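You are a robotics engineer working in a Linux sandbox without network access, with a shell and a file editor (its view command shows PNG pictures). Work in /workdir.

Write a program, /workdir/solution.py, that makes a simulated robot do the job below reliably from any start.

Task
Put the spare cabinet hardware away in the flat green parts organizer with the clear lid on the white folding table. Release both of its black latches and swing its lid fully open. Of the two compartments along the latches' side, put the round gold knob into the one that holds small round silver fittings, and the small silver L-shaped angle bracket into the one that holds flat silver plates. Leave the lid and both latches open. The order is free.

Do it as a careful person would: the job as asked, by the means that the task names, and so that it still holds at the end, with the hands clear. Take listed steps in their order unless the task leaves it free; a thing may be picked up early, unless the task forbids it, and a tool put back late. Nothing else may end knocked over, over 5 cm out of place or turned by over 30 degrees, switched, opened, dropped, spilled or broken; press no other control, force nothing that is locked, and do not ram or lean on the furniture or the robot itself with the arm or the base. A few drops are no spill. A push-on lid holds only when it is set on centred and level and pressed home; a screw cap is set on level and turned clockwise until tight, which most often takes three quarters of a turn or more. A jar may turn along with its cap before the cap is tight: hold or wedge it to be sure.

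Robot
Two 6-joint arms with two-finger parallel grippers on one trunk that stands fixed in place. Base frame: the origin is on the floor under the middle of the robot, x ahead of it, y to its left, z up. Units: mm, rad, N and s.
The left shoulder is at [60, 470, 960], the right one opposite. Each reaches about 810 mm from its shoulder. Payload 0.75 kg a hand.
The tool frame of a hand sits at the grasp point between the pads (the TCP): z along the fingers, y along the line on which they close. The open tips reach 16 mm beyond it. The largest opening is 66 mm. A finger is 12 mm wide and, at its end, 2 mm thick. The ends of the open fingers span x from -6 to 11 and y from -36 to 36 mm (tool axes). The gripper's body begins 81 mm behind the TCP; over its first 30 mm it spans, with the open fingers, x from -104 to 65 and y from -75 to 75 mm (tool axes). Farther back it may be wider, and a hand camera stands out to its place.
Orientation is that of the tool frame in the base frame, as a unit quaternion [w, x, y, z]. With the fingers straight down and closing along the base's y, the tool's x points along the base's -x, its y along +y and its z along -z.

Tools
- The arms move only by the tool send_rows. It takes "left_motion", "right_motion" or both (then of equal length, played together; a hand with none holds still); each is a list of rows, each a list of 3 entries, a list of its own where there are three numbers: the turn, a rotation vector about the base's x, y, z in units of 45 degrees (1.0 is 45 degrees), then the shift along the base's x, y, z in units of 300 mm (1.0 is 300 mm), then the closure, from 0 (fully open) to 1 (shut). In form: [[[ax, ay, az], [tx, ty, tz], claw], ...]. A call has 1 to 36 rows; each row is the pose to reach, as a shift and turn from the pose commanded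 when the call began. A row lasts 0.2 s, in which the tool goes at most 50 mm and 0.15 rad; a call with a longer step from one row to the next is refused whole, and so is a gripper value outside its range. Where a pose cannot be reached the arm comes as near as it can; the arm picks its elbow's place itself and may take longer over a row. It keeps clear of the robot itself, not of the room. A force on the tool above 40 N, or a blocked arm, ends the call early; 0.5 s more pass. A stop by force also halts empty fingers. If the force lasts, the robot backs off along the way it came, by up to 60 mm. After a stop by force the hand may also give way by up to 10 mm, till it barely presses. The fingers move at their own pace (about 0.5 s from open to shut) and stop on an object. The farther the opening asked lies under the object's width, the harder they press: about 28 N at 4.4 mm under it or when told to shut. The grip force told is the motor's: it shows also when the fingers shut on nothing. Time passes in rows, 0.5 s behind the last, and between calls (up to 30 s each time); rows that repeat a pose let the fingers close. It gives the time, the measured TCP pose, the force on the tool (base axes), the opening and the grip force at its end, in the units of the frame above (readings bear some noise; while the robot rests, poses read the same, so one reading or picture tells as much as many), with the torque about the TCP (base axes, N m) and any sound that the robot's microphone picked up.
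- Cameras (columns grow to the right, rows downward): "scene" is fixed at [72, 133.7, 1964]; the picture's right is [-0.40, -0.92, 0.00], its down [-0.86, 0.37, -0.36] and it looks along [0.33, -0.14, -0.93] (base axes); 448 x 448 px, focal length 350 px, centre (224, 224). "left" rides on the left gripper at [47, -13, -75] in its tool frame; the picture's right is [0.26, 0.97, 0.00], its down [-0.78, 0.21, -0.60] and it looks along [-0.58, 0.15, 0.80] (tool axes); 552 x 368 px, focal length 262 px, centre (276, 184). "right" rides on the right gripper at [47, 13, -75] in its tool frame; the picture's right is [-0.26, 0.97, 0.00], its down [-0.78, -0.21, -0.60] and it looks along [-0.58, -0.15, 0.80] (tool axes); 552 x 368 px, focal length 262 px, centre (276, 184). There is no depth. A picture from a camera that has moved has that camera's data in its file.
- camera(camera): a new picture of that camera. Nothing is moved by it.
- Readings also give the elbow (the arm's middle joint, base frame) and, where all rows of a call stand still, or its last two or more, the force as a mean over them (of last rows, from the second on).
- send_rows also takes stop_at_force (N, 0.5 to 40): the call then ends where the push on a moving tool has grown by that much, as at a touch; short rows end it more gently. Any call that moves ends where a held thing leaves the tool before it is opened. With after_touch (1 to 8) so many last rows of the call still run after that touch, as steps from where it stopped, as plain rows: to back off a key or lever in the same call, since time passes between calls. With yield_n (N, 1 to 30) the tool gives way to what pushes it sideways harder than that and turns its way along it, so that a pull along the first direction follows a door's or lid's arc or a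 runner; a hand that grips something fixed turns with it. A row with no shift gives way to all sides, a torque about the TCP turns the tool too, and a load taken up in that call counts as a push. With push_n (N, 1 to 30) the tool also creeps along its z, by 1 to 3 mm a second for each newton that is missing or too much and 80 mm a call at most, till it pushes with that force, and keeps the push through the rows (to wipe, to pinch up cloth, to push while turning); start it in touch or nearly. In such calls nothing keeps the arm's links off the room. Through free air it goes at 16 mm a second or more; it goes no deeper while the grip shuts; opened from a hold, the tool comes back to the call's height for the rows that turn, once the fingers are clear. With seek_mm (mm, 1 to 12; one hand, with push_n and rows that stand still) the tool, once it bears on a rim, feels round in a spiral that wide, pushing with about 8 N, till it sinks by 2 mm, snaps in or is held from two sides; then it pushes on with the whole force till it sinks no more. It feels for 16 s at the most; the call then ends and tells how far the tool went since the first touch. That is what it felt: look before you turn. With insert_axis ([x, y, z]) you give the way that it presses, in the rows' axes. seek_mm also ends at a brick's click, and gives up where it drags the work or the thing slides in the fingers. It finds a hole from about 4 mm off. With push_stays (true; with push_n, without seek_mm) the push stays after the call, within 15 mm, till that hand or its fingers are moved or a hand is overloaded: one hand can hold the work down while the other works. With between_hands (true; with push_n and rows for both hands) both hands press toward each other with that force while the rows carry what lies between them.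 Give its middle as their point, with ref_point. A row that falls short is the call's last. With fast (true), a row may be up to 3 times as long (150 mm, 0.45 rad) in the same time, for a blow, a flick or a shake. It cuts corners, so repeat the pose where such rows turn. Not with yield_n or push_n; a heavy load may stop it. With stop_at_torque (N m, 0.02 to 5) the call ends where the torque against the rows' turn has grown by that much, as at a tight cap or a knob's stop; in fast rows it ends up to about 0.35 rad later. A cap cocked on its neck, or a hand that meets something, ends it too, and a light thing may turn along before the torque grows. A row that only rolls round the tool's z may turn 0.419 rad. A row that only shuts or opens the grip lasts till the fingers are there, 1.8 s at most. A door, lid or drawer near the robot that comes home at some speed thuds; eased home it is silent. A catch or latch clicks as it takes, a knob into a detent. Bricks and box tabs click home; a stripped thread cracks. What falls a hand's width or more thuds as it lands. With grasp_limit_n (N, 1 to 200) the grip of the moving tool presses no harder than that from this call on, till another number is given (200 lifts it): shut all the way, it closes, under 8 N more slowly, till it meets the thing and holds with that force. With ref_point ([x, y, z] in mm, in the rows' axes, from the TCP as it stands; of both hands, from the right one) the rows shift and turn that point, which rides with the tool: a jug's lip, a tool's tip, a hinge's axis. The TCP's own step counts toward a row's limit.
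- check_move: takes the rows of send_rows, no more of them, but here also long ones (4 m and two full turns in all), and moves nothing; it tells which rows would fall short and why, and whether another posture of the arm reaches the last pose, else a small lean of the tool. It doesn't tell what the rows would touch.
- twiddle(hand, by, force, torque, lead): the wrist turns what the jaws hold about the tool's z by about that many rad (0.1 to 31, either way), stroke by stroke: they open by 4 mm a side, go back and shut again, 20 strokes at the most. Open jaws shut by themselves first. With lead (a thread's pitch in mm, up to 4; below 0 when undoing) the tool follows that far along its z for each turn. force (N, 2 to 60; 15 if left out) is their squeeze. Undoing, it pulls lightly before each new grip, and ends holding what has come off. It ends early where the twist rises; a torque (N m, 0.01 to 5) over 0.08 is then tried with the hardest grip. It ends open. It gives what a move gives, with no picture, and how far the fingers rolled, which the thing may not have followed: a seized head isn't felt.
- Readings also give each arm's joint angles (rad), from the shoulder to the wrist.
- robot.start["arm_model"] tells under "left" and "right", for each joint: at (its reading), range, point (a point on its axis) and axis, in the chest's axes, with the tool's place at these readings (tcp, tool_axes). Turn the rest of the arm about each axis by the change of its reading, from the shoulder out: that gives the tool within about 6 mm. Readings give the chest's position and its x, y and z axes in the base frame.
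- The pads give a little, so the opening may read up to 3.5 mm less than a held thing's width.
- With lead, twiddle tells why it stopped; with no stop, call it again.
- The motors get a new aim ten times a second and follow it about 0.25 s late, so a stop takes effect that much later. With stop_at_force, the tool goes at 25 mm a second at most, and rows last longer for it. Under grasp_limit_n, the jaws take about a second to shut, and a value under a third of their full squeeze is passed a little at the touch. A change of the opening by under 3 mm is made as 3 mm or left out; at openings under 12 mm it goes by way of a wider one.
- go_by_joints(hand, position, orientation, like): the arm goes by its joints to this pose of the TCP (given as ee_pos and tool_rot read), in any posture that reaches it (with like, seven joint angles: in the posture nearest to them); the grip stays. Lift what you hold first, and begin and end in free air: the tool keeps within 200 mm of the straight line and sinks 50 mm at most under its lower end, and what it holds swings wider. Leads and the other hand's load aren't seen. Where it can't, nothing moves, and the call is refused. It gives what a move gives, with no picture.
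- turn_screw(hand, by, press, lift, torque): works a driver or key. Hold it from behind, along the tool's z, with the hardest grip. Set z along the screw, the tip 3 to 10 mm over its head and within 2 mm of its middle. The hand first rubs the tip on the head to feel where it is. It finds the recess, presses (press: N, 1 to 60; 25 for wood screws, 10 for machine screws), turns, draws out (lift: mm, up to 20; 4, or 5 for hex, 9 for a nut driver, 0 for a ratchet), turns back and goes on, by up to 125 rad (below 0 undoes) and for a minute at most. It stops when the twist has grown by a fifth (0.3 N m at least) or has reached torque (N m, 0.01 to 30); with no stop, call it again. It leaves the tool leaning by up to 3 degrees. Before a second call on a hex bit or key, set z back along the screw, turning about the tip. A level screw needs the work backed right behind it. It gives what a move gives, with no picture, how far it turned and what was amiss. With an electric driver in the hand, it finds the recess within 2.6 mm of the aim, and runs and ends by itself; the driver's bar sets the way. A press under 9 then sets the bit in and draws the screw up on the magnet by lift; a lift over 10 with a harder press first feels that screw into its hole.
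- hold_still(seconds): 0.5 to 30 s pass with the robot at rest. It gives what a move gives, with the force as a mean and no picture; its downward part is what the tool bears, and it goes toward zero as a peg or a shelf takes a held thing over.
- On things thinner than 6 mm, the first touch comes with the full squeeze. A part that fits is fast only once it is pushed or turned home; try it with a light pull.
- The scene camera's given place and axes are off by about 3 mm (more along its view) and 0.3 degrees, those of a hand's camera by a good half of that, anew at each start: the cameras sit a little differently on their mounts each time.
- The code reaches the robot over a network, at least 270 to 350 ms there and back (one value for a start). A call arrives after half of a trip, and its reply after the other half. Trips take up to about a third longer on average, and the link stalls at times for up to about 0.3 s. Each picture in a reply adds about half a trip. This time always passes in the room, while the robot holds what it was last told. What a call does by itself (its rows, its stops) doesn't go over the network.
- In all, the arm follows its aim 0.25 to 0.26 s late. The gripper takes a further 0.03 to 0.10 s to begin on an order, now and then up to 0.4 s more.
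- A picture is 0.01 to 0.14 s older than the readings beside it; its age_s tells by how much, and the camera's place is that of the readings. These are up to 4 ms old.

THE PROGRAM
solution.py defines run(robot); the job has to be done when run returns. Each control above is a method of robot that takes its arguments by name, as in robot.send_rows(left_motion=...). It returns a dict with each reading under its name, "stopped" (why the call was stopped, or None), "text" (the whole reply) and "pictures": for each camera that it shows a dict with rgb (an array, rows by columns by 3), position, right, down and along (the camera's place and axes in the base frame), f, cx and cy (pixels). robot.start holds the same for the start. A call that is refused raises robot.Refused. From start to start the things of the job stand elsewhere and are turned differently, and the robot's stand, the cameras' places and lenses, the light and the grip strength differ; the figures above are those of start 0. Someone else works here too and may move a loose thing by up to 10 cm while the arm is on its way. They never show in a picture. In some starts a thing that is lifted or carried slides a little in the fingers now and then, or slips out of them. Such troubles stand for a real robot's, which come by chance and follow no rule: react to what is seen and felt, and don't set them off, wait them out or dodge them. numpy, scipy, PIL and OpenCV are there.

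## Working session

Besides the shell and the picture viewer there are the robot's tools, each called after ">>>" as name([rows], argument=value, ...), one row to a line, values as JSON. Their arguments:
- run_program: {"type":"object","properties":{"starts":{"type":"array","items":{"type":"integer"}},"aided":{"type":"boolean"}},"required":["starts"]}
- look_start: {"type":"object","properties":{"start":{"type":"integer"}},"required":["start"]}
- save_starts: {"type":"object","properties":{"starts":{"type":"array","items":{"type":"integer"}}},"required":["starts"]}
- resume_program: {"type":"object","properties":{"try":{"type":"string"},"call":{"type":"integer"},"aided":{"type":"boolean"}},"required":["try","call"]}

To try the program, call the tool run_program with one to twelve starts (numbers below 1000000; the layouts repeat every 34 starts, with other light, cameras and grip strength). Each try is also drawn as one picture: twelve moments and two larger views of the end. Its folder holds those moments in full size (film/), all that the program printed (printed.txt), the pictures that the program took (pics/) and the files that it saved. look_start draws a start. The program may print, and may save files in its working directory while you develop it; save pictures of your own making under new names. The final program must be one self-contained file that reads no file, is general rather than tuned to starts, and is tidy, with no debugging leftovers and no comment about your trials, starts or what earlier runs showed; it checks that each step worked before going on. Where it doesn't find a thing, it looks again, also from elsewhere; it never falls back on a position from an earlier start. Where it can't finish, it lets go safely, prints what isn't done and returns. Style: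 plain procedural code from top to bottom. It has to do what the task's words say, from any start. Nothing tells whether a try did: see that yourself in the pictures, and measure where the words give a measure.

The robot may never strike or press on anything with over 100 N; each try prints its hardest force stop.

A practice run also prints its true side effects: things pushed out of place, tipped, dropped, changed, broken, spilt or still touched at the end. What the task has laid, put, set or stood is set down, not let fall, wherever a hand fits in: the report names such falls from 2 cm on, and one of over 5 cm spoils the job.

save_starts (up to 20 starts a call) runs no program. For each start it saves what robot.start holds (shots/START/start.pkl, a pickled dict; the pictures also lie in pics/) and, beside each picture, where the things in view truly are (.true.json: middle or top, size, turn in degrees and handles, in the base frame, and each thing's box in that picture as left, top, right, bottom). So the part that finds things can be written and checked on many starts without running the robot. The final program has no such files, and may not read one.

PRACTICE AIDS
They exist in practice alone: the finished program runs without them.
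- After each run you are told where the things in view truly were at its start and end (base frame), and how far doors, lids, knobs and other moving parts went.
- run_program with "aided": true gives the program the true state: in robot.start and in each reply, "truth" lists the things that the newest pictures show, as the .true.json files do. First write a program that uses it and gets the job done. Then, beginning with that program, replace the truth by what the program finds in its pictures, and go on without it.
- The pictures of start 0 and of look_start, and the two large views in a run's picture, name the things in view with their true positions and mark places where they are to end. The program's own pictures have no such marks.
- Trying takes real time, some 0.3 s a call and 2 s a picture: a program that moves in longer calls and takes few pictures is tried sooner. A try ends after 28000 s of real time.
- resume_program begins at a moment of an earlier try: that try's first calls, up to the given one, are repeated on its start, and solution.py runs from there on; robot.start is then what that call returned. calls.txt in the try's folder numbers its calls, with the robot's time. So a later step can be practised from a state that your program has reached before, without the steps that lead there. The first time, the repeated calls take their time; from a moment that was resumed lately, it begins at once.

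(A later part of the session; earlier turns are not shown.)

View /workdir/runs/099_start6125/film.png

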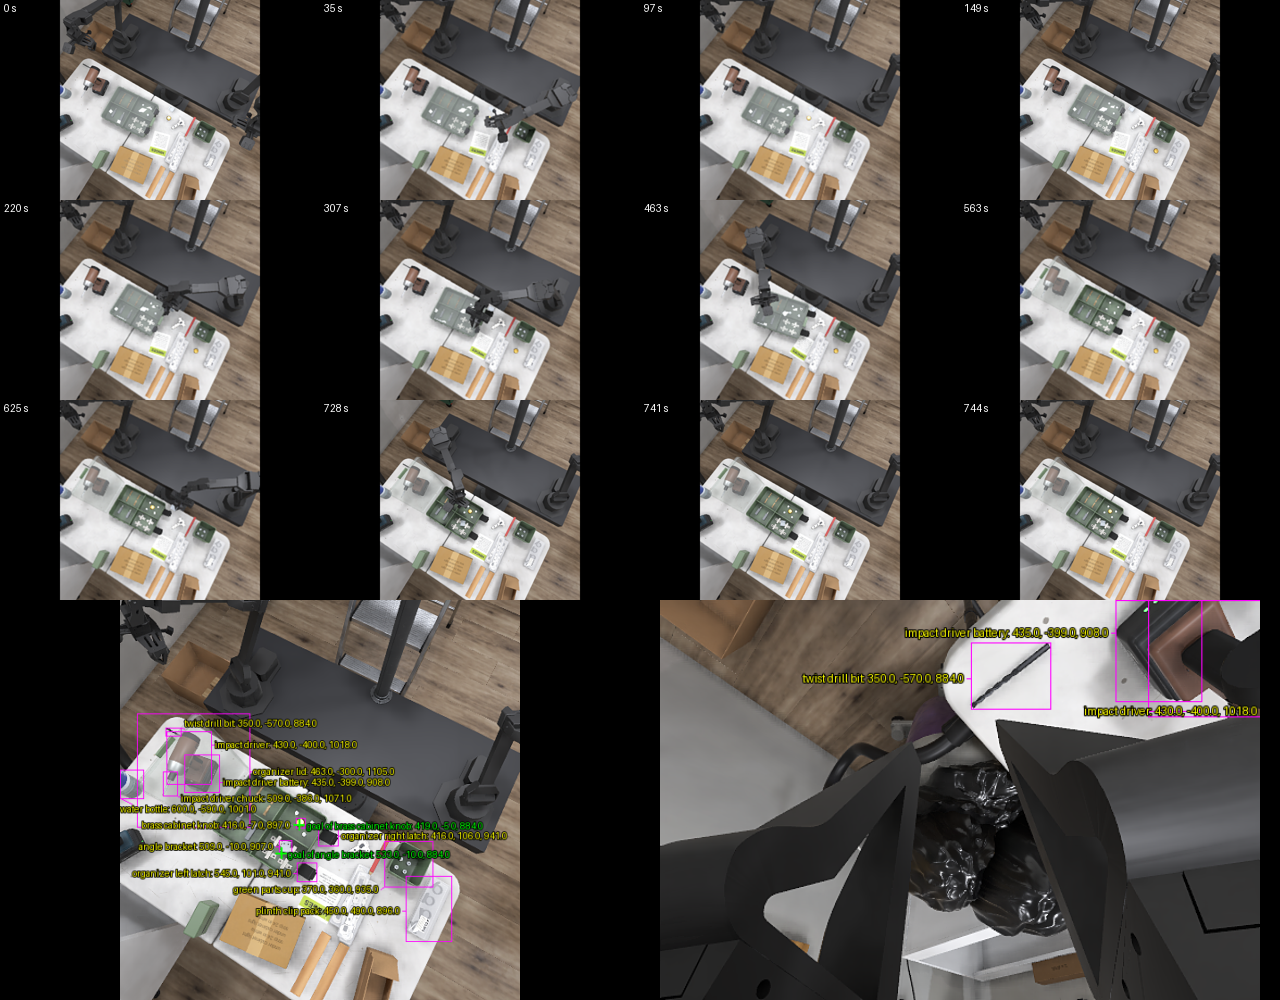

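>>> run_program(starts=[6132,6133,6134,6135,6136,6137,6138,6139,6140,6141,6142])

```text
start 6132: the program ran to its end; ended at 274 s after 173 calls; force stops 0; side effects: none; picture: runs/100_start6132/film.png
truly, at the start (base frame, mm): organizer left latch middle [213.0, 202.0, 957.0], turned to 0.0 degrees (shut 0.0, open 60.0); organizer right latch middle [238.0, 75.0, 957.0], turned to 0.0 degrees (shut 0.0, open 60.0); organizer lid middle [380.0, 169.0, 970.0], turned to -0.0 degrees (shut 0.0, open 105.0); brass cabinet knob middle [389.0, 374.0, 893.0], turned 12.0 degrees; organizer's front right compartment top [319.0, 99.0, 884.0], turned -77.0 degrees; angle bracket middle [295.0, 356.0, 900.0], turned -53.0 degrees; organizer's front left compartment top [296.0, 211.0, 884.0], turned -77.0 degrees; cup hinge middle [350.0, 550.0, 888.0], turned -30.0 degrees; carpenter pencil middle [317.0, 630.0, 883.0], turned 0.0 degrees; green parts cup middle [320.0, 710.0, 935.0], turned -90.0 degrees; lid middle [550.0, -240.0, 1120.0], turned -90.0 degrees; hinge pack middle [490.0, 602.0, 893.0], turned 1.0 degrees; hinge pack middle [510.0, 625.0, 919.0], turned 9.0 degrees; hinge mounting plate middle [322.0, 241.0, 889.0], turned -74.0 degrees; hinge leaflet middle [520.0, 505.0, 880.0], its own corners [[434.0, 540.0, 880.0], [461.0, 434.0, 880.0], [606.0, 470.0, 880.0], [579.0, 576.0, 881.0]], 100% lying open; hinge mounting plate middle [260.0, 229.0, 889.0], turned -79.0 degrees
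truly, at the end (base frame, mm): organizer left latch middle [203.0, 214.0, 941.0], turned to 60.0 degrees (shut 0.0, open 60.0); organizer right latch middle [222.0, 85.0, 941.0], turned to 60.0 degrees (shut 0.0, open 60.0); organizer lid middle [612.0, 208.0, 1105.0], turned to 105.0 degrees (shut 0.0, open 105.0); brass cabinet knob middle [334.0, 101.0, 897.0], turned -26.0 degrees; organizer's front right compartment top [331.0, 109.0, 884.0], turned -80.0 degrees; angle bracket middle [314.0, 225.0, 906.0], turned -148.0 degrees; organizer's front left compartment top [315.0, 222.0, 884.0], turned -80.0 degrees; green parts cup middle [320.0, 710.0, 935.0], turned -90.0 degrees; cup hinge middle [350.0, 550.0, 888.0], turned -30.0 degrees; carpenter pencil middle [317.0, 630.0, 883.0], turned 0.0 degrees; hinge pack middle [510.0, 625.0, 919.0], turned 9.0 degrees; hinge pack middle [490.0, 602.0, 893.0], turned 1.0 degrees; hinge pack middle [520.0, 650.0, 893.0], turned 3.0 degrees; hinge leaflet middle [520.0, 505.0, 880.0], its own corners [[434.0, 540.0, 880.0], [461.0, 434.0, 880.0], [606.0, 470.0, 880.0], [579.0, 576.0, 881.0]], 100% lying open; hinge mounting plate middle [280.0, 241.0, 889.0], turned -82.0 degrees
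truly, parts that move: organizer left latch turns from 0 (shut) to 60 (open) degrees: 0 at the start, 0 to 60 on the way, 60 at the end; organizer right latch turns from 0 (shut) to 60 (open) degrees: 0 at the start, 0 to 60 on the way, 60 at the end; organizer lid turns from 0 (shut) to 105 (open) degrees: -0 at the start, -0 to 105 on the way, 105 at the end; impact driver chuck turns from 0 (shut) to 360 (open) degrees: 0 at the start, 0 to 0 on the way, 0 at the end

start 6133: the program ran to its end; ended at 550 s after 266 calls; force stops 0; side effects: none; picture: runs/100_start6133/film.png
truly, at the start (base frame, mm): organizer left latch middle [454.0, -182.0, 957.0], turned to 0.0 degrees (shut 0.0, open 60.0); organizer right latch middle [584.0, -189.0, 957.0], turned to 0.0 degrees (shut 0.0, open 60.0); organizer lid middle [528.0, -28.0, 970.0], turned to -0.0 degrees (shut 0.0, open 105.0); brass cabinet knob middle [443.0, 190.0, 893.0], turned 149.0 degrees; organizer's front right compartment top [581.0, -105.0, 884.0], turned -1.0 degrees; angle bracket middle [376.0, 189.0, 900.0], turned -51.0 degrees; organizer's front left compartment top [467.0, -99.0, 884.0], turned -1.0 degrees; green parts cup middle [370.0, 460.0, 935.0], turned -90.0 degrees; impact driver middle [430.0, -300.0, 1018.0], turned 10.0 degrees; cam fitting middle [355.0, 475.0, 890.0], turned -95.0 degrees; cam fitting middle [354.0, 446.0, 890.0], turned -88.0 degrees; twist drill bit middle [350.0, -470.0, 884.0], turned -90.0 degrees; cam fitting middle [385.0, 475.0, 890.0], turned -93.0 degrees; cam fitting middle [386.0, 444.0, 890.0], turned -93.0 degrees; impact driver chuck middle [509.0, -286.0, 1071.0], turned to 0.0 degrees (shut 0.0, open 360.0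); carpenter pencil middle [367.0, 380.0, 883.0], turned 0.0 degrees
truly, at the end (base frame, mm): organizer left latch middle [376.0, -159.0, 941.0], turned to 60.0 degrees (shut 0.0, open 60.0); organizer right latch middle [495.0, -213.0, 941.0], turned to 60.0 degrees (shut 0.0, open 60.0); organizer lid middle [603.0, 182.0, 1105.0], turned to 105.0 degrees (shut 0.0, open 105.0); brass cabinet knob middle [549.0, -111.0, 897.0], turned -166.0 degrees; organizer's front right compartment top [533.0, -108.0, 884.0], turned -22.0 degrees; angle bracket middle [428.0, -66.0, 909.0], turned 49.0 degrees; organizer's front left compartment top [430.0, -61.0, 884.0], turned -22.0 degrees; green parts cup middle [370.0, 460.0, 935.0], turned -90.0 degrees; cam fitting middle [355.0, 475.0, 890.0], turned -95.0 degrees; twist drill bit middle [350.0, -470.0, 884.0], turned -90.0 degrees; cam fitting middle [385.0, 475.0, 890.0], turned -93.0 degrees; plinth clip pack middle [450.0, 590.0, 896.0], turned 0.0 degrees; impact driver middle [430.0, -300.0, 1018.0], turned 10.0 degrees; carpenter pencil middle [368.0, 380.0, 883.0], turned 0.0 degrees; impact driver chuck middle [509.0, -286.0, 1071.0], turned to 0.0 degrees (shut 0.0, open 360.0); water bottle middle [600.0, -490.0, 1001.0], turned -90.0 degrees
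truly, parts that move: organizer left latch turns from 0 (shut) to 60 (open) degrees: 0 at the start, 0 to 60 on the way, 60 at the end; organizer right latch turns from 0 (shut) to 60 (open) degrees: 0 at the start, 0 to 60 on the way, 60 at the end; organizer lid turns from 0 (shut) to 105 (open) degrees: -0 at the start, -0 to 105 on the way, 105 at the end; impact driver chuck turns from 0 (shut) to 360 (open) degrees: 0 at the start, 0 to 0 on the way, 0 at the end; impact driver battery release catch turns from 0 (shut) to 14 (open) degrees: -0 at the start, -0 to -0 on the way, -0 at the end; impact driver direction switch slides from 0 (shut) to 7 (open) mm: 0 at the start, 0 to 0 on the way, 0 at the end; impact driver trigger slides from 0 (shut) to 8 (open) mm: -0 at the start, -0 to -0 on the way, -0 at the end

start 6134: the program ran to its end; ended at 465 s after 253 calls; force stops 0; side effects: none; picture: runs/100_start6134/film.png
truly, at the start (base frame, mm): organizer left latch middle [508.0, 108.0, 957.0], turned to 0.0 degrees (shut 0.0, open 60.0); organizer right latch middle [379.0, 120.0, 957.0], turned to 0.0 degrees (shut 0.0, open 60.0); organizer lid middle [429.0, -43.0, 970.0], turned to -0.0 degrees (shut 0.0, open 105.0); brass cabinet knob middle [394.0, 161.0, 893.0], turned -164.0 degrees; organizer's front right compartment top [379.0, 36.0, 884.0], turned 177.0 degrees; angle bracket middle [321.0, 160.0, 900.0], turned 175.0 degrees; organizer's front left compartment top [493.0, 26.0, 884.0], turned 177.0 degrees; impact driver middle [430.0, -350.0, 1018.0], turned 10.0 degrees; impact driver direction switch middle [441.0, -352.0, 1039.0], slid to 0.0 (shut 0.0, open 7.0); impact driver trigger middle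 [463.0, -344.0, 1025.0], slid to -0.0 (shut 0.0, open 8.0); green parts cup middle [370.0, 410.0, 935.0], turned -90.0 degrees; impact driver chuck middle [509.0, -336.0, 1071.0], turned to 0.0 degrees (shut 0.0, open 360.0); cam fitting middle [355.0, 425.0, 890.0], turned -95.0 degrees; twist drill bit middle [350.0, -520.0, 884.0], turned -90.0 degrees; cam fitting middle [354.0, 396.0, 890.0], turned -88.0 degrees; cam fitting middle [385.0, 425.0, 890.0], turned -93.0 degrees
truly, at the end (base frame, mm): organizer left latch middle [445.0, 164.0, 941.0], turned to 60.0 degrees (shut 0.0, open 60.0); organizer right latch middle [316.0, 146.0, 941.0], turned to 60.0 degrees (shut 0.0, open 60.0); organizer lid middle [436.0, -245.0, 1105.0], turned to 105.0 degrees (shut 0.0, open 105.0); brass cabinet knob middle [347.0, 37.0, 897.0], turned 67.0 degrees; organizer's front right compartment top [339.0, 37.0, 884.0], turned -170.0 degrees; angle bracket middle [449.0, 60.0, 907.0], turned -135.0 degrees; organizer's front left compartment top [452.0, 53.0, 884.0], turned -170.0 degrees; green parts cup middle [370.0, 410.0, 935.0], turned -90.0 degrees; impact driver middle [430.0, -350.0, 1018.0], turned 10.0 degrees; twist drill bit middle [350.0, -520.0, 884.0], turned -90.0 degrees; impact driver trigger middle [463.0, -344.0, 1025.0], slid to -0.0 (shut 0.0, open 8.0); plinth clip pack middle [450.0, 540.0, 896.0], turned 0.0 degrees; lid middle [600.0, -540.0, 1120.0], turned -90.0 degrees; impact driver chuck middle [509.0, -336.0, 1071.0], turned to 0.0 degrees (shut 0.0, open 360.0); carpenter pencil middle [367.0, 330.0, 883.0], turned 0.0 degrees; impact driver battery middle [435.0, -349.0, 908.0], turned 10.0 degrees
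truly, parts that move: organizer left latch turns from 0 (shut) to 60 (open) degrees: 0 at the start, 0 to 60 on the way, 60 at the end; organizer right latch turns from 0 (shut) to 60 (open) degrees: 0 at the start, 0 to 60 on the way, 60 at the end; organizer lid turns from 0 (shut) to 105 (open) degrees: -0 at the start, -0 to 105 on the way, 105 at the end; impact driver direction switch slides from 0 (shut) to 7 (open) mm: 0 at the start, 0 to 0 on the way, 0 at the end; impact driver trigger slides from 0 (shut) to 8 (open) mm: -0 at the start, -0 to -0 on the way, -0 at the end; impact driver chuck turns from 0 (shut) to 360 (open) degrees: 0 at the start, 0 to 0 on the way, 0 at the end; impact driver battery release catch turns from 0 (shut) to 14 (open) degrees: -0 at the start, -0 to -0 on the way, -0 at the end; open hinge carton front flap turns from 0 (shut) to 120 (open) degrees: 62 at the start, 61.4 to 62 on the way, 61.4 at the end

start 6135: the program ran to its end; ended at 411 s after 195 calls; force stops 0; side effects: none; picture: runs/100_start6135/film.png
truly, at the start (base frame, mm): organizer left latch middle [268.0, 3.0, 957.0], turned to 0.0 degrees (shut 0.0, open 60.0); organizer right latch middle [233.0, -122.0, 957.0], turned to 0.0 degrees (shut 0.0, open 60.0); organizer lid middle [402.0, -102.0, 970.0], turned to -0.0 degrees (shut 0.0, open 105.0); brass cabinet knob middle [291.0, 154.0, 893.0], turned -67.0 degrees; organizer's front right compartment top [315.0, -137.0, 884.0], turned -104.0 degrees; angle bracket middle [264.0, 217.0, 900.0], turned 174.0 degrees; organizer's front left compartment top [346.0, -27.0, 884.0], turned -104.0 degrees; impact driver middle [380.0, -350.0, 1018.0], turned 10.0 degrees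; impact driver chuck middle [459.0, -336.0, 1071.0], turned to 0.0 degrees (shut 0.0, open 360.0); green parts cup middle [320.0, 410.0, 935.0], turned -90.0 degrees; lid middle [550.0, -540.0, 1120.0], turned -90.0 degrees; cam fitting middle [305.0, 425.0, 890.0], turned -95.0 degrees; cam fitting middle [335.0, 425.0, 890.0], turned -93.0 degrees; cam fitting middle [304.0, 396.0, 890.0], turned -88.0 degrees; twist drill bit middle [300.0, -520.0, 884.0], turned -90.0 degrees; cam fitting middle [336.0, 394.0, 890.0], turned -93.0 degrees
truly, at the end (base frame, mm): organizer left latch middle [266.0, 12.0, 941.0], turned to 60.0 degrees (shut 0.0, open 60.0); organizer right latch middle [229.0, -113.0, 941.0], turned to 60.0 degrees (shut 0.0, open 60.0); organizer lid middle [635.0, -165.0, 1105.0], turned to 105.0 degrees (shut 0.0, open 105.0); brass cabinet knob middle [341.0, -120.0, 897.0], turned -43.0 degrees; organizer's front right compartment top [338.0, -137.0, 884.0], turned -104.0 degrees; angle bracket middle [368.0, -26.0, 908.0], turned 3.0 degrees; organizer's front left compartment top [371.0, -27.0, 884.0], turned -104.0 degrees; impact driver middle [380.0, -350.0, 1018.0], turned 10.0 degrees; twist drill bit middle [300.0, -520.0, 884.0], turned -90.0 degrees; green parts cup middle [320.0, 410.0, 935.0], turned -90.0 degrees; cam fitting middle [305.0, 425.0, 890.0], turned -95.0 degrees; plinth clip pack middle [400.0, 540.0, 896.0], turned 0.0 degrees; impact driver chuck middle [459.0, -336.0, 1071.0], turned to 0.0 degrees (shut 0.0, open 360.0); cam fitting middle [335.0, 425.0, 890.0], turned -93.0 degrees; cam fitting middle [304.0, 396.0, 890.0], turned -88.0 degrees; cam fitting middle [336.0, 394.0, 890.0], turned -93.0 degrees
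truly, parts that move: organizer left latch turns from 0 (shut) to 60 (open) degrees: 0 at the start, 0 to 60 on the way, 60 at the end; organizer right latch turns from 0 (shut) to 60 (open) degrees: 0 at the start, 0 to 60 on the way, 60 at the end; organizer lid turns from 0 (shut) to 105 (open) degrees: -0 at the start, -0 to 105 on the way, 105 at the end; impact driver chuck turns from 0 (shut) to 360 (open) degrees: 0 at the start, 0 to 0 on the way, 0 at the end; impact driver battery release catch turns from 0 (shut) to 14 (open) degrees: -0 at the start, -0 to -0 on the way, -0 at the end

start 6136: the program ran to its end; ended at 497 s after 247 calls; force stops 0; side effects: none; picture: runs/100_start6136/film.png
truly, at the start (base frame, mm): organizer left latch middle [571.0, 92.0, 957.0], turned to 0.0 degrees (shut 0.0, open 60.0); organizer right latch middle [441.0, 82.0, 957.0], turned to 0.0 degrees (shut 0.0, open 60.0); organizer lid middle [519.0, -70.0, 970.0], turned to -0.0 degrees (shut 0.0, open 105.0); brass cabinet knob middle [437.0, 180.0, 893.0], turned -3.0 degrees; organizer's front right compartment top [456.0, -1.0, 884.0], turned -173.0 degrees; angle bracket middle [488.0, 138.0, 900.0], turned 66.0 degrees; impact driver middle [480.0, -350.0, 1018.0], turned 10.0 degrees; impact driver direction switch middle [491.0, -352.0, 1039.0], slid to 0.0 (shut 0.0, open 7.0); green parts cup middle [420.0, 410.0, 935.0], turned -90.0 degrees; impact driver trigger middle [513.0, -344.0, 1025.0], slid to -0.0 (shut 0.0, open 8.0); twist drill bit middle [400.0, -520.0, 884.0], turned -90.0 degrees; cam fitting middle [435.0, 425.0, 890.0], turned -93.0 degrees; impact driver chuck middle [559.0, -336.0, 1071.0], turned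 to 0.0 degrees (shut 0.0, open 360.0); carpenter pencil middle [417.0, 330.0, 883.0], turned 0.0 degrees; impact driver battery middle [485.0, -349.0, 908.0], turned 10.0 degrees; plinth clip pack middle [500.0, 540.0, 896.0], turned 0.0 degrees
truly, at the end (base frame, mm): organizer left latch middle [546.0, 132.0, 941.0], turned to 60.0 degrees (shut 0.0, open 60.0); organizer right latch middle [417.0, 121.0, 941.0], turned to 60.0 degrees (shut 0.0, open 60.0); organizer lid middle [517.0, -276.0, 1105.0], turned to 105.0 degrees (shut 0.0, open 105.0); brass cabinet knob middle [447.0, 19.0, 898.0], turned 71.0 degrees; organizer's front right compartment top [435.0, 11.0, 884.0], turned -173.0 degrees; angle bracket middle [551.0, 18.0, 907.0], turned -148.0 degrees; organizer's front left compartment top [548.0, 21.0, 884.0], turned -173.0 degrees; green parts cup middle [420.0, 410.0, 935.0], turned -90.0 degrees; twist drill bit middle [400.0, -520.0, 884.0], turned -90.0 degrees; impact driver middle [480.0, -350.0, 1018.0], turned 10.0 degrees; impact driver chuck middle [559.0, -336.0, 1071.0], turned to 0.0 degrees (shut 0.0, open 360.0); lid middle [650.0, -540.0, 1120.0], turned -90.0 degrees; carpenter pencil middle [418.0, 330.0, 883.0], turned 0.0 degrees; impact driver battery middle [485.0, -349.0, 908.0], turned 10.0 degrees
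truly, parts that move: organizer left latch turns from 0 (shut) to 60 (open) degrees: 0 at the start, 0 to 60 on the way, 60 at the end; organizer right latch turns from 0 (shut) to 60 (open) degrees: 0 at the start, 0 to 60 on the way, 60 at the end; organizer lid turns from 0 (shut) to 105 (open) degrees: -0 at the start, -0 to 105 on the way, 105 at the end; impact driver direction switch slides from 0 (shut) to 7 (open) mm: 0 at the start, 0 to 0 on the way, 0 at the end; impact driver trigger slides from 0 (shut) to 8 (open) mm: -0 at the start, -0 to -0 on the way, -0 at the end; impact driver chuck turns from 0 (shut) to 360 (open) degrees: 0 at the start, 0 to 0 on the way, 0 at the end; impact driver battery release catch turns from 0 (shut) to 14 (open) degrees: -0 at the start, -0 to -0 on the way, -0 at the end; open hinge carton front flap turns from 0 (shut) to 120 (open) degrees: 61.9 at the start, 61.2 to 61.9 on the way, 61.2 at the end

start 6137: the program ran to its end; ended at 686 s after 305 calls; force stops 0; side effects: none; picture: runs/100_start6137/film.png
truly, at the start (base frame, mm): organizer left latch middle [482.0, 93.0, 957.0], turned to 0.0 degrees (shut 0.0, open 60.0); organizer right latch middle [368.0, 31.0, 957.0], turned to 0.0 degrees (shut 0.0, open 60.0); organizer lid middle [501.0, -77.0, 970.0], turned to -0.0 degrees (shut 0.0, open 105.0); brass cabinet knob middle [498.0, 171.0, 893.0], turned -72.0 degrees; organizer's front right compartment top [415.0, -39.0, 884.0], turned -149.0 degrees; angle bracket middle [392.0, 160.0, 900.0], turned 31.0 degrees; impact driver middle [480.0, -350.0, 1018.0], turned 10.0 degrees; impact driver direction switch middle [491.0, -352.0, 1039.0], slid to 0.0 (shut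 0.0, open 7.0); green parts cup middle [420.0, 410.0, 935.0], turned -90.0 degrees; cam fitting middle [405.0, 425.0, 890.0], turned -95.0 degrees; twist drill bit middle [400.0, -520.0, 884.0], turned -90.0 degrees; cam fitting middle [404.0, 396.0, 890.0], turned -88.0 degrees; impact driver chuck middle [559.0, -336.0, 1071.0], turned to 0.0 degrees (shut 0.0, open 360.0); cam fitting middle [435.0, 425.0, 890.0], turned -93.0 degrees; cam fitting middle [436.0, 394.0, 890.0], turned -93.0 degrees; carpenter pencil middle [417.0, 330.0, 883.0], turned 0.0 degrees
truly, at the end (base frame, mm): organizer left latch middle [493.0, 143.0, 941.0], turned to 60.0 degrees (shut 0.0, open 60.0); organizer right latch middle [368.0, 108.0, 941.0], turned to 60.0 degrees (shut 0.0, open 60.0); organizer lid middle [540.0, -263.0, 1105.0], turned to 105.0 degrees (shut 0.0, open 105.0); brass cabinet knob middle [404.0, 0.0, 897.0], turned 92.0 degrees; organizer's front right compartment top [406.0, 3.0, 884.0], turned -162.0 degrees; angle bracket middle [529.0, 39.0, 907.0], turned 22.0 degrees; organizer's front left compartment top [515.0, 34.0, 884.0], turned -162.0 degrees; twist drill bit middle [400.0, -520.0, 884.0], turned -90.0 degrees; green parts cup middle [420.0, 410.0, 935.0], turned -90.0 degrees; impact driver middle [480.0, -350.0, 1018.0], turned 10.0 degrees; cam fitting middle [405.0, 425.0, 890.0], turned -95.0 degrees; cam fitting middle [404.0, 396.0, 890.0], turned -88.0 degrees; cam fitting middle [435.0, 425.0, 890.0], turned -93.0 degrees; plinth clip pack middle [500.0, 541.0, 896.0], turned 0.0 degrees; cam fitting middle [436.0, 394.0, 890.0], turned -93.0 degrees; impact driver chuck middle [559.0, -336.0, 1071.0], turned to 0.0 degrees (shut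 0.0, open 360.0)
truly, parts that move: organizer left latch turns from 0 (shut) to 60 (open) degrees: 0 at the start, 0 to 60 on the way, 60 at the end; organizer right latch turns from 0 (shut) to 60 (open) degrees: 0 at the start, 0 to 60 on the way, 60 at the end; organizer lid turns from 0 (shut) to 105 (open) degrees: -0 at the start, -0 to 105 on the way, 105 at the end; impact driver direction switch slides from 0 (shut) to 7 (open) mm: 0 at the start, 0 to 0 on the way, 0 at the end; impact driver chuck turns from 0 (shut) to 360 (open) degrees: 0 at the start, 0 to 0 on the way, 0 at the end; impact driver battery release catch turns from 0 (shut) to 14 (open) degrees: -0 at the start, -0 to -0 on the way, -0 at the end; open hinge carton front flap turns from 0 (shut) to 120 (open) degrees: 62 at the start, 61.2 to 62 on the way, 61.2 at the end; impact driver trigger slides from 0 (shut) to 8 (open) mm: -0 at the start, -0 to -0 on the way, -0 at the end

start 6138: the program ran to its end; ended at 328 s after 215 calls; force stops 0; side effects: none; picture: runs/100_start6138/film.png
truly, at the start (base frame, mm): organizer left latch middle [261.0, 158.0, 957.0], turned to 0.0 degrees (shut 0.0, open 60.0); organizer right latch middle [305.0, 36.0, 957.0], turned to 0.0 degrees (shut 0.0, open 60.0); organizer lid middle [431.0, 151.0, 970.0], turned to -0.0 degrees (shut 0.0, open 105.0); brass cabinet knob middle [459.0, 429.0, 893.0], turned 104.0 degrees; organizer's front right compartment top [381.0, 72.0, 884.0], turned -68.0 degrees; angle bracket middle [381.0, 369.0, 900.0], turned -116.0 degrees; cup hinge middle [400.0, 500.0, 888.0], turned -30.0 degrees; carpenter pencil middle [367.0, 580.0, 883.0], turned 0.0 degrees; green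 parts cup middle [370.0, 660.0, 935.0], turned -90.0 degrees; cam fitting middle [355.0, 675.0, 890.0], turned -95.0 degrees; twist drill bit middle [350.0, -270.0, 884.0], turned -90.0 degrees; cam fitting middle [385.0, 675.0, 890.0], turned -93.0 degrees; hinge pack middle [540.0, 552.0, 893.0], turned 1.0 degrees; hinge pack middle [560.0, 575.0, 919.0], turned 9.0 degrees; hinge mounting plate middle [363.0, 213.0, 889.0], turned -65.0 degrees; hinge leaflet middle [570.0, 455.0, 880.0], its own corners [[484.0, 490.0, 880.0], [511.0, 384.0, 880.0], [656.0, 420.0, 880.0], [629.0, 526.0, 881.0]], 100% lying open
truly, at the end (base frame, mm): organizer left latch middle [254.0, 150.0, 941.0], turned to 60.0 degrees (shut 0.0, open 60.0); organizer right latch middle [305.0, 30.0, 941.0], turned to 60.0 degrees (shut 0.0, open 60.0); organizer lid middle [651.0, 246.0, 1106.0], turned to 104.5 degrees (shut 0.0, open 105.0); brass cabinet knob middle [409.0, 80.0, 897.0], turned 73.0 degrees; organizer's front right compartment top [404.0, 81.0, 884.0], turned -65.0 degrees; angle bracket middle [364.0, 189.0, 909.0], turned -134.0 degrees; organizer's front left compartment top [360.0, 186.0, 884.0], turned -65.0 degrees; green parts cup middle [370.0, 660.0, 935.0], turned -90.0 degrees; carpenter pencil middle [367.0, 580.0, 883.0], turned 0.0 degrees; cup hinge middle [400.0, 500.0, 888.0], turned -30.0 degrees; plinth clip pack middle [450.0, 790.0, 896.0], turned 0.0 degrees; hinge pack middle [560.0, 575.0, 919.0], turned 9.0 degrees; hinge pack middle [540.0, 552.0, 893.0], turned 1.0 degrees; twist drill bit middle [350.0, -270.0, 884.0], turned -90.0 degrees
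truly, parts that move: organizer left latch turns from 0 (shut) to 60 (open) degrees: 0 at the start, 0 to 60 on the way, 60 at the end; organizer right latch turns from 0 (shut) to 60 (open) degrees: 0 at the start, 0 to 60 on the way, 60 at the end; organizer lid turns from 0 (shut) to 105 (open) degrees: -0 at the start, -0 to 104.5 on the way, 104.5 at the end; impact driver chuck turns from 0 (shut) to 360 (open) degrees: 0 at the start, 0 to 0 on the way, 0 at the end

start 6139: the program ran to its end; ended at 419 s after 226 calls; force stops 0; side effects: none; picture: runs/100_start6139/film.png
truly, at the start (base frame, mm): organizer left latch middle [465.0, 127.0, 957.0], turned to 0.0 degrees (shut 0.0, open 60.0); organizer right latch middle [335.0, 127.0, 957.0], turned to 0.0 degrees (shut 0.0, open 60.0); organizer lid middle [400.0, -31.0, 970.0], turned to -0.0 degrees (shut 0.0, open 105.0); brass cabinet knob middle [408.0, 229.0, 893.0], turned -102.0 degrees; organizer's front right compartment top [343.0, 43.0, 884.0], turned -178.0 degrees; angle bracket middle [326.0, 179.0, 900.0], turned 173.0 degrees; organizer's front left compartment top [457.0, 43.0, 884.0], turned -178.0 degrees; green parts cup middle [370.0, 460.0, 935.0], turned -90.0 degrees; impact driver middle [430.0, -300.0, 1018.0], turned 10.0 degrees; impact driver direction switch middle [441.0, -302.0, 1039.0], slid to 0.0 (shut 0.0, open 7.0); cam fitting middle [355.0, 475.0, 890.0], turned -95.0 degrees; cam fitting middle [354.0, 446.0, 890.0], turned -88.0 degrees; twist drill bit middle [350.0, -470.0, 884.0], turned -90.0 degrees; cam fitting middle [385.0, 475.0, 890.0], turned -93.0 degrees; cam fitting middle [386.0, 444.0, 890.0], turned -93.0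 degrees; impact driver chuck middle [509.0, -286.0, 1071.0], turned to 0.0 degrees (shut 0.0, open 360.0)
truly, at the end (base frame, mm): organizer left latch middle [445.0, 161.0, 941.0], turned to 60.0 degrees (shut 0.0, open 60.0); organizer right latch middle [315.0, 156.0, 941.0], turned to 60.0 degrees (shut 0.0, open 60.0); organizer lid middle [396.0, -245.0, 1105.0], turned to 105.0 degrees (shut 0.0, open 105.0); brass cabinet knob middle [328.0, 47.0, 897.0], turned -102.0 degrees; organizer's front right compartment top [328.0, 45.0, 884.0], turned -176.0 degrees; angle bracket middle [438.0, 55.0, 907.0], turned -135.0 degrees; organizer's front left compartment top [441.0, 49.0, 884.0], turned -176.0 degrees; green parts cup middle [370.0, 460.0, 935.0], turned -90.0 degrees; twist drill bit middle [350.0, -470.0, 884.0], turned -90.0 degrees; impact driver middle [430.0, -300.0, 1018.0], turned 10.0 degrees; lid middle [600.0, -490.0, 1120.0], turned -90.0 degrees; carpenter pencil middle [367.0, 380.0, 883.0], turned 0.0 degrees; impact driver chuck middle [509.0, -286.0, 1071.0], turned to 0.0 degrees (shut 0.0, open 360.0); water bottle middle [600.0, -490.0, 1001.0], turned -90.0 degrees; cup hinge middle [400.0, 300.0, 888.0], turned -30.0 degrees; impact driver battery middle [435.0, -299.0, 908.0], turned 10.0 degrees
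truly, parts that move: organizer left latch turns from 0 (shut) to 60 (open) degrees: 0 at the start, 0 to 60 on the way, 60 at the end; organizer right latch turns from 0 (shut) to 60 (open) degrees: 0 at the start, 0 to 60 on the way, 60 at the end; organizer lid turns from 0 (shut) to 105 (open) degrees: -0 at the start, -0 to 105 on the way, 105 at the end; impact driver direction switch slides from 0 (shut) to 7 (open) mm: 0 at the start, 0 to 0 on the way, 0 at the end; impact driver chuck turns from 0 (shut) to 360 (open) degrees: 0 at the start, 0 to 0 on the way, 0 at the end; open hinge carton front flap turns from 0 (shut) to 120 (open) degrees: 61.6 at the start, 61.4 to 61.6 on the way, 61.4 at the end; open hinge carton right flap turns from 0 (shut) to 120 (open) degrees: 92 at the start, 92 to 92 on the way, 92 at the end; impact driver battery release catch turns from 0 (shut) to 14 (open) degrees: -0 at the start, -0 to -0 on the way, -0 at the end

start 6140: the program ran to its end; ended at 362 s after 199 calls; force stops 0; side effects: none; picture: runs/100_start6140/film.png
truly, at the start (base frame, mm): organizer left latch middle [245.0, -102.0, 957.0], turned to 0.0 degrees (shut 0.0, open 60.0); organizer right latch middle [248.0, -232.0, 957.0], turned to 0.0 degrees (shut 0.0, open 60.0); organizer lid middle [404.0, -164.0, 970.0], turned to -0.0 degrees (shut 0.0, open 105.0); brass cabinet knob middle [401.0, 67.0, 893.0], turned 91.0 degrees; organizer's front right compartment top [331.0, -222.0, 884.0], turned -87.0 degrees; angle bracket middle [307.0, 60.0, 900.0], turned 80.0 degrees; organizer's front left compartment top [329.0, -108.0, 884.0], turned -87.0 degrees; impact driver middle [380.0, -450.0, 1018.0],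 turned 10.0 degrees; impact driver chuck middle [459.0, -436.0, 1071.0], turned to 0.0 degrees (shut 0.0, open 360.0); impact driver battery middle [385.0, -449.0, 908.0], turned 10.0 degrees; plinth clip pack middle [400.0, 440.0, 896.0], turned 0.0 degrees; green parts cup middle [320.0, 310.0, 935.0], turned -90.0 degrees; lid middle [550.0, -640.0, 1120.0], turned -90.0 degrees; cam fitting middle [305.0, 325.0, 890.0], turned -95.0 degrees; cam fitting middle [335.0, 325.0, 890.0], turned -93.0 degrees; twist drill bit middle [300.0, -620.0, 884.0], turned -90.0 degrees
truly, at the end (base frame, mm): organizer left latch middle [251.0, -95.0, 941.0], turned to 60.0 degrees (shut 0.0, open 60.0); organizer right latch middle [252.0, -225.0, 941.0], turned to 60.0 degrees (shut 0.0, open 60.0); organizer lid middle [655.0, -157.0, 1105.0], turned to 105.0 degrees (shut 0.0, open 105.0); brass cabinet knob middle [363.0, -219.0, 897.0], turned 150.0 degrees; organizer's front right compartment top [363.0, -216.0, 884.0], turned -88.0 degrees; angle bracket middle [360.0, -95.0, 909.0], turned 165.0 degrees; organizer's front left compartment top [362.0, -102.0, 884.0], turned -88.0 degrees; impact driver middle [380.0, -450.0, 1018.0], turned 10.0 degrees; impact driver chuck middle [459.0, -436.0, 1071.0], turned to 0.0 degrees (shut 0.0, open 360.0); twist drill bit middle [300.0, -620.0, 884.0], turned -90.0 degrees; lid middle [550.0, -640.0, 1120.0], turned -90.0 degrees; impact driver battery middle [385.0, -449.0, 908.0], turned 10.0 degrees; plinth clip pack middle [400.0, 440.0, 896.0], turned 0.0 degrees; green parts cup middle [320.0, 310.0, 935.0], turned -90.0 degrees; water bottle middle [550.0, -640.0, 1001.0], turned -90.0 degrees; cam fitting middle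 [305.0, 325.0, 890.0], turned -95.0 degrees
truly, parts that move: organizer left latch turns from 0 (shut) to 60 (open) degrees: 0 at the start, 0 to 60 on the way, 60 at the end; organizer right latch turns from 0 (shut) to 60 (open) degrees: 0 at the start, 0 to 60 on the way, 60 at the end; organizer lid turns from 0 (shut) to 105 (open) degrees: -0 at the start, -0 to 105 on the way, 105 at the end; impact driver chuck turns from 0 (shut) to 360 (open) degrees: 0 at the start, 0 to 0 on the way, 0 at the end; impact driver battery release catch turns from 0 (shut) to 14 (open) degrees: -0 at the start, -0 to -0 on the way, -0 at the end

start 6141: the program ran to its end; ended at 544 s after 273 calls; force stops 0; side effects: none; picture: runs/100_start6141/film.png
truly, at the start (base frame, mm): organizer left latch middle [556.0, 70.0, 957.0], turned to 0.0 degrees (shut 0.0, open 60.0); organizer right latch middle [426.0, 79.0, 957.0], turned to 0.0 degrees (shut 0.0, open 60.0); organizer lid middle [480.0, -83.0, 970.0], turned to -0.0 degrees (shut 0.0, open 105.0); brass cabinet knob middle [513.0, 168.0, 893.0], turned -27.0 degrees; organizer's front right compartment top [428.0, -5.0, 884.0], turned 178.0 degrees; angle bracket middle [454.0, 129.0, 900.0], turned -143.0 degrees; impact driver middle [480.0, -350.0, 1018.0], turned 10.0 degrees; impact driver direction switch middle [491.0, -352.0, 1039.0], slid to 0.0 (shut 0.0, open 7.0); green parts cup middle [420.0, 410.0, 935.0], turned -90.0 degrees; cam fitting middle [405.0, 425.0, 890.0], turned -95.0 degrees; twist drill bit middle [400.0, -520.0, 884.0], turned -90.0 degrees; cam fitting middle [435.0, 425.0, 890.0], turned -93.0 degrees; impact driver chuck middle [559.0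, -336.0, 1071.0], turned to 0.0 degrees (shut 0.0, open 360.0); cam fitting middle [436.0, 394.0, 890.0], turned -93.0 degrees; carpenter pencil middle [417.0, 330.0, 883.0], turned 0.0 degrees; impact driver battery middle [485.0, -349.0, 908.0], turned 10.0 degrees
truly, at the end (base frame, mm): organizer left latch middle [502.0, 124.0, 941.0], turned to 60.0 degrees (shut 0.0, open 60.0); organizer right latch middle [372.0, 113.0, 941.0], turned to 60.0 degrees (shut 0.0, open 60.0); organizer lid middle [472.0, -280.0, 1107.0], turned to 103.5 degrees (shut 0.0, open 105.0); brass cabinet knob middle [394.0, 5.0, 897.0], turned 116.0 degrees; organizer's front right compartment top [390.0, 2.0, 884.0], turned -173.0 degrees; angle bracket middle [494.0, 15.0, 906.0], turned -106.0 degrees; organizer's front left compartment top [504.0, 12.0, 884.0], turned -173.0 degrees; green parts cup middle [420.0, 410.0, 935.0], turned -90.0 degrees; twist drill bit middle [400.0, -520.0, 884.0], turned -90.0 degrees; impact driver middle [480.0, -350.0, 1018.0], turned 10.0 degrees; cam fitting middle [405.0, 425.0, 890.0], turned -95.0 degrees; impact driver chuck middle [559.0, -336.0, 1071.0], turned to 0.0 degrees (shut 0.0, open 360.0); lid middle [650.0, -540.0, 1120.0], turned -90.0 degrees; carpenter pencil middle [417.0, 330.0, 883.0], turned 0.0 degrees; impact driver battery middle [485.0, -349.0, 908.0], turned 10.0 degrees
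truly, parts that move: organizer left latch turns from 0 (shut) to 60 (open) degrees: 0 at the start, 0 to 60 on the way, 60 at the end; organizer right latch turns from 0 (shut) to 60 (open) degrees: 0 at the start, 0 to 60 on the way, 60 at the end; organizer lid turns from 0 (shut) to 105 (open) degrees: -0 at the start, -0 to 103.5 on the way, 103.5 at the end; impact driver direction switch slides from 0 (shut) to 7 (open) mm: 0 at the start, 0 to 0 on the way, 0 at the end; impact driver chuck turns from 0 (shut) to 360 (open) degrees: 0 at the start, 0 to 0 on the way, 0 at the end; impact driver battery release catch turns from 0 (shut) to 14 (open) degrees: -0 at the start, -0 to -0 on the way, -0 at the end; impact driver trigger slides from 0 (shut) to 8 (open) mm: -0 at the start, -0 to -0 on the way, -0 at the end; open hinge carton front flap turns from 0 (shut) to 120 (open) degrees: 61.9 at the start, 61.2 to 61.9 on the way, 61.2 at the end

start 6142: the program ran to its end; ended at 660 s after 325 calls; force stops 0; side effects: none; picture: runs/100_start6142/film.png
truly, at the start (base frame, mm): organizer left latch middle [459.0, -210.0, 957.0], turned to 0.0 degrees (shut 0.0, open 60.0); organizer right latch middle [588.0, -192.0, 957.0], turned to 0.0 degrees (shut 0.0, open 60.0); organizer lid middle [501.0, -45.0, 970.0], turned to -0.0 degrees (shut 0.0, open 105.0); brass cabinet knob middle [544.0, 229.0, 893.0], turned -97.0 degrees; angle bracket middle [431.0, 207.0, 900.0], turned -24.0 degrees; organizer's front left compartment top [455.0, -126.0, 884.0], turned 10.0 degrees; green parts cup middle [470.0, 460.0, 935.0], turned -90.0 degrees; impact driver middle [530.0, -300.0, 1018.0], turned 10.0 degrees; twist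 drill bit middle [450.0, -470.0, 884.0], turned -90.0 degrees; cam fitting middle [486.0, 444.0, 890.0], turned -93.0 degrees; carpenter pencil middle [467.0, 380.0, 883.0], turned 0.0 degrees; impact driver chuck middle [609.0, -286.0, 1071.0], turned to 0.0 degrees (shut 0.0, open 360.0); cup hinge middle [500.0, 300.0, 888.0], turned -30.0 degrees; impact driver battery middle [535.0, -299.0, 908.0], turned 10.0 degrees; plinth clip pack middle [550.0, 590.0, 896.0], turned 0.0 degrees; hinge mounting plate middle [435.0, -161.0, 889.0], turned 8.0 degrees
truly, at the end (base frame, mm): organizer left latch middle [387.0, -189.0, 941.0], turned to 60.0 degrees (shut 0.0, open 60.0); organizer right latch middle [515.0, -213.0, 941.0], turned to 60.0 degrees (shut 0.0, open 60.0); organizer lid middle [526.0, 196.0, 1105.0], turned to 105.0 degrees (shut 0.0, open 105.0); brass cabinet knob middle [525.0, -99.0, 897.0], turned 112.0 degrees; organizer's front right compartment top [528.0, -102.0, 884.0], turned -9.0 degrees; angle bracket middle [402.0, -79.0, 911.0], turned -130.0 degrees; organizer's front left compartment top [416.0, -81.0, 884.0], turned -9.0 degrees; green parts cup middle [470.0, 460.0, 935.0], turned -90.0 degrees; twist drill bit middle [450.0, -470.0, 884.0], turned -90.0 degrees; impact driver middle [530.0, -300.0, 1018.0], turned 10.0 degrees; carpenter pencil middle [467.0, 381.0, 883.0], turned 1.0 degrees; plinth clip pack middle [550.0, 590.0, 896.0], turned 0.0 degrees
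truly, parts that move: organizer left latch turns from 0 (shut) to 60 (open) degrees: 0 at the start, 0 to 60 on the way, 60 at the end; organizer right latch turns from 0 (shut) to 60 (open) degrees: 0 at the start, 0 to 60 on the way, 60 at the end; organizer lid turns from 0 (shut) to 105 (open) degrees: -0 at the start, -0 to 105 on the way, 105 at the end; impact driver chuck turns from 0 (shut) to 360 (open) degrees: 0 at the start, 0 to 0 on the way, 0 at the end; impact driver battery release catch turns from 0 (shut) to 14 (open) degrees: -0 at the start, -0 to -0 on the way, -0 at the end; impact driver direction switch slides from 0 (shut) to 7 (open) mm: 0 at the start, 0 to 0 on the way, 0 at the end; impact driver trigger slides from 0 (shut) to 8 (open) mm: -0 at the start, -0 to -0 on the way, -0 at the end; open hinge carton front flap turns from 0 (shut) to 120 (open) degrees: 61.9 at the start, 61.9 to 61.9 on the way, 61.9 at the end
```

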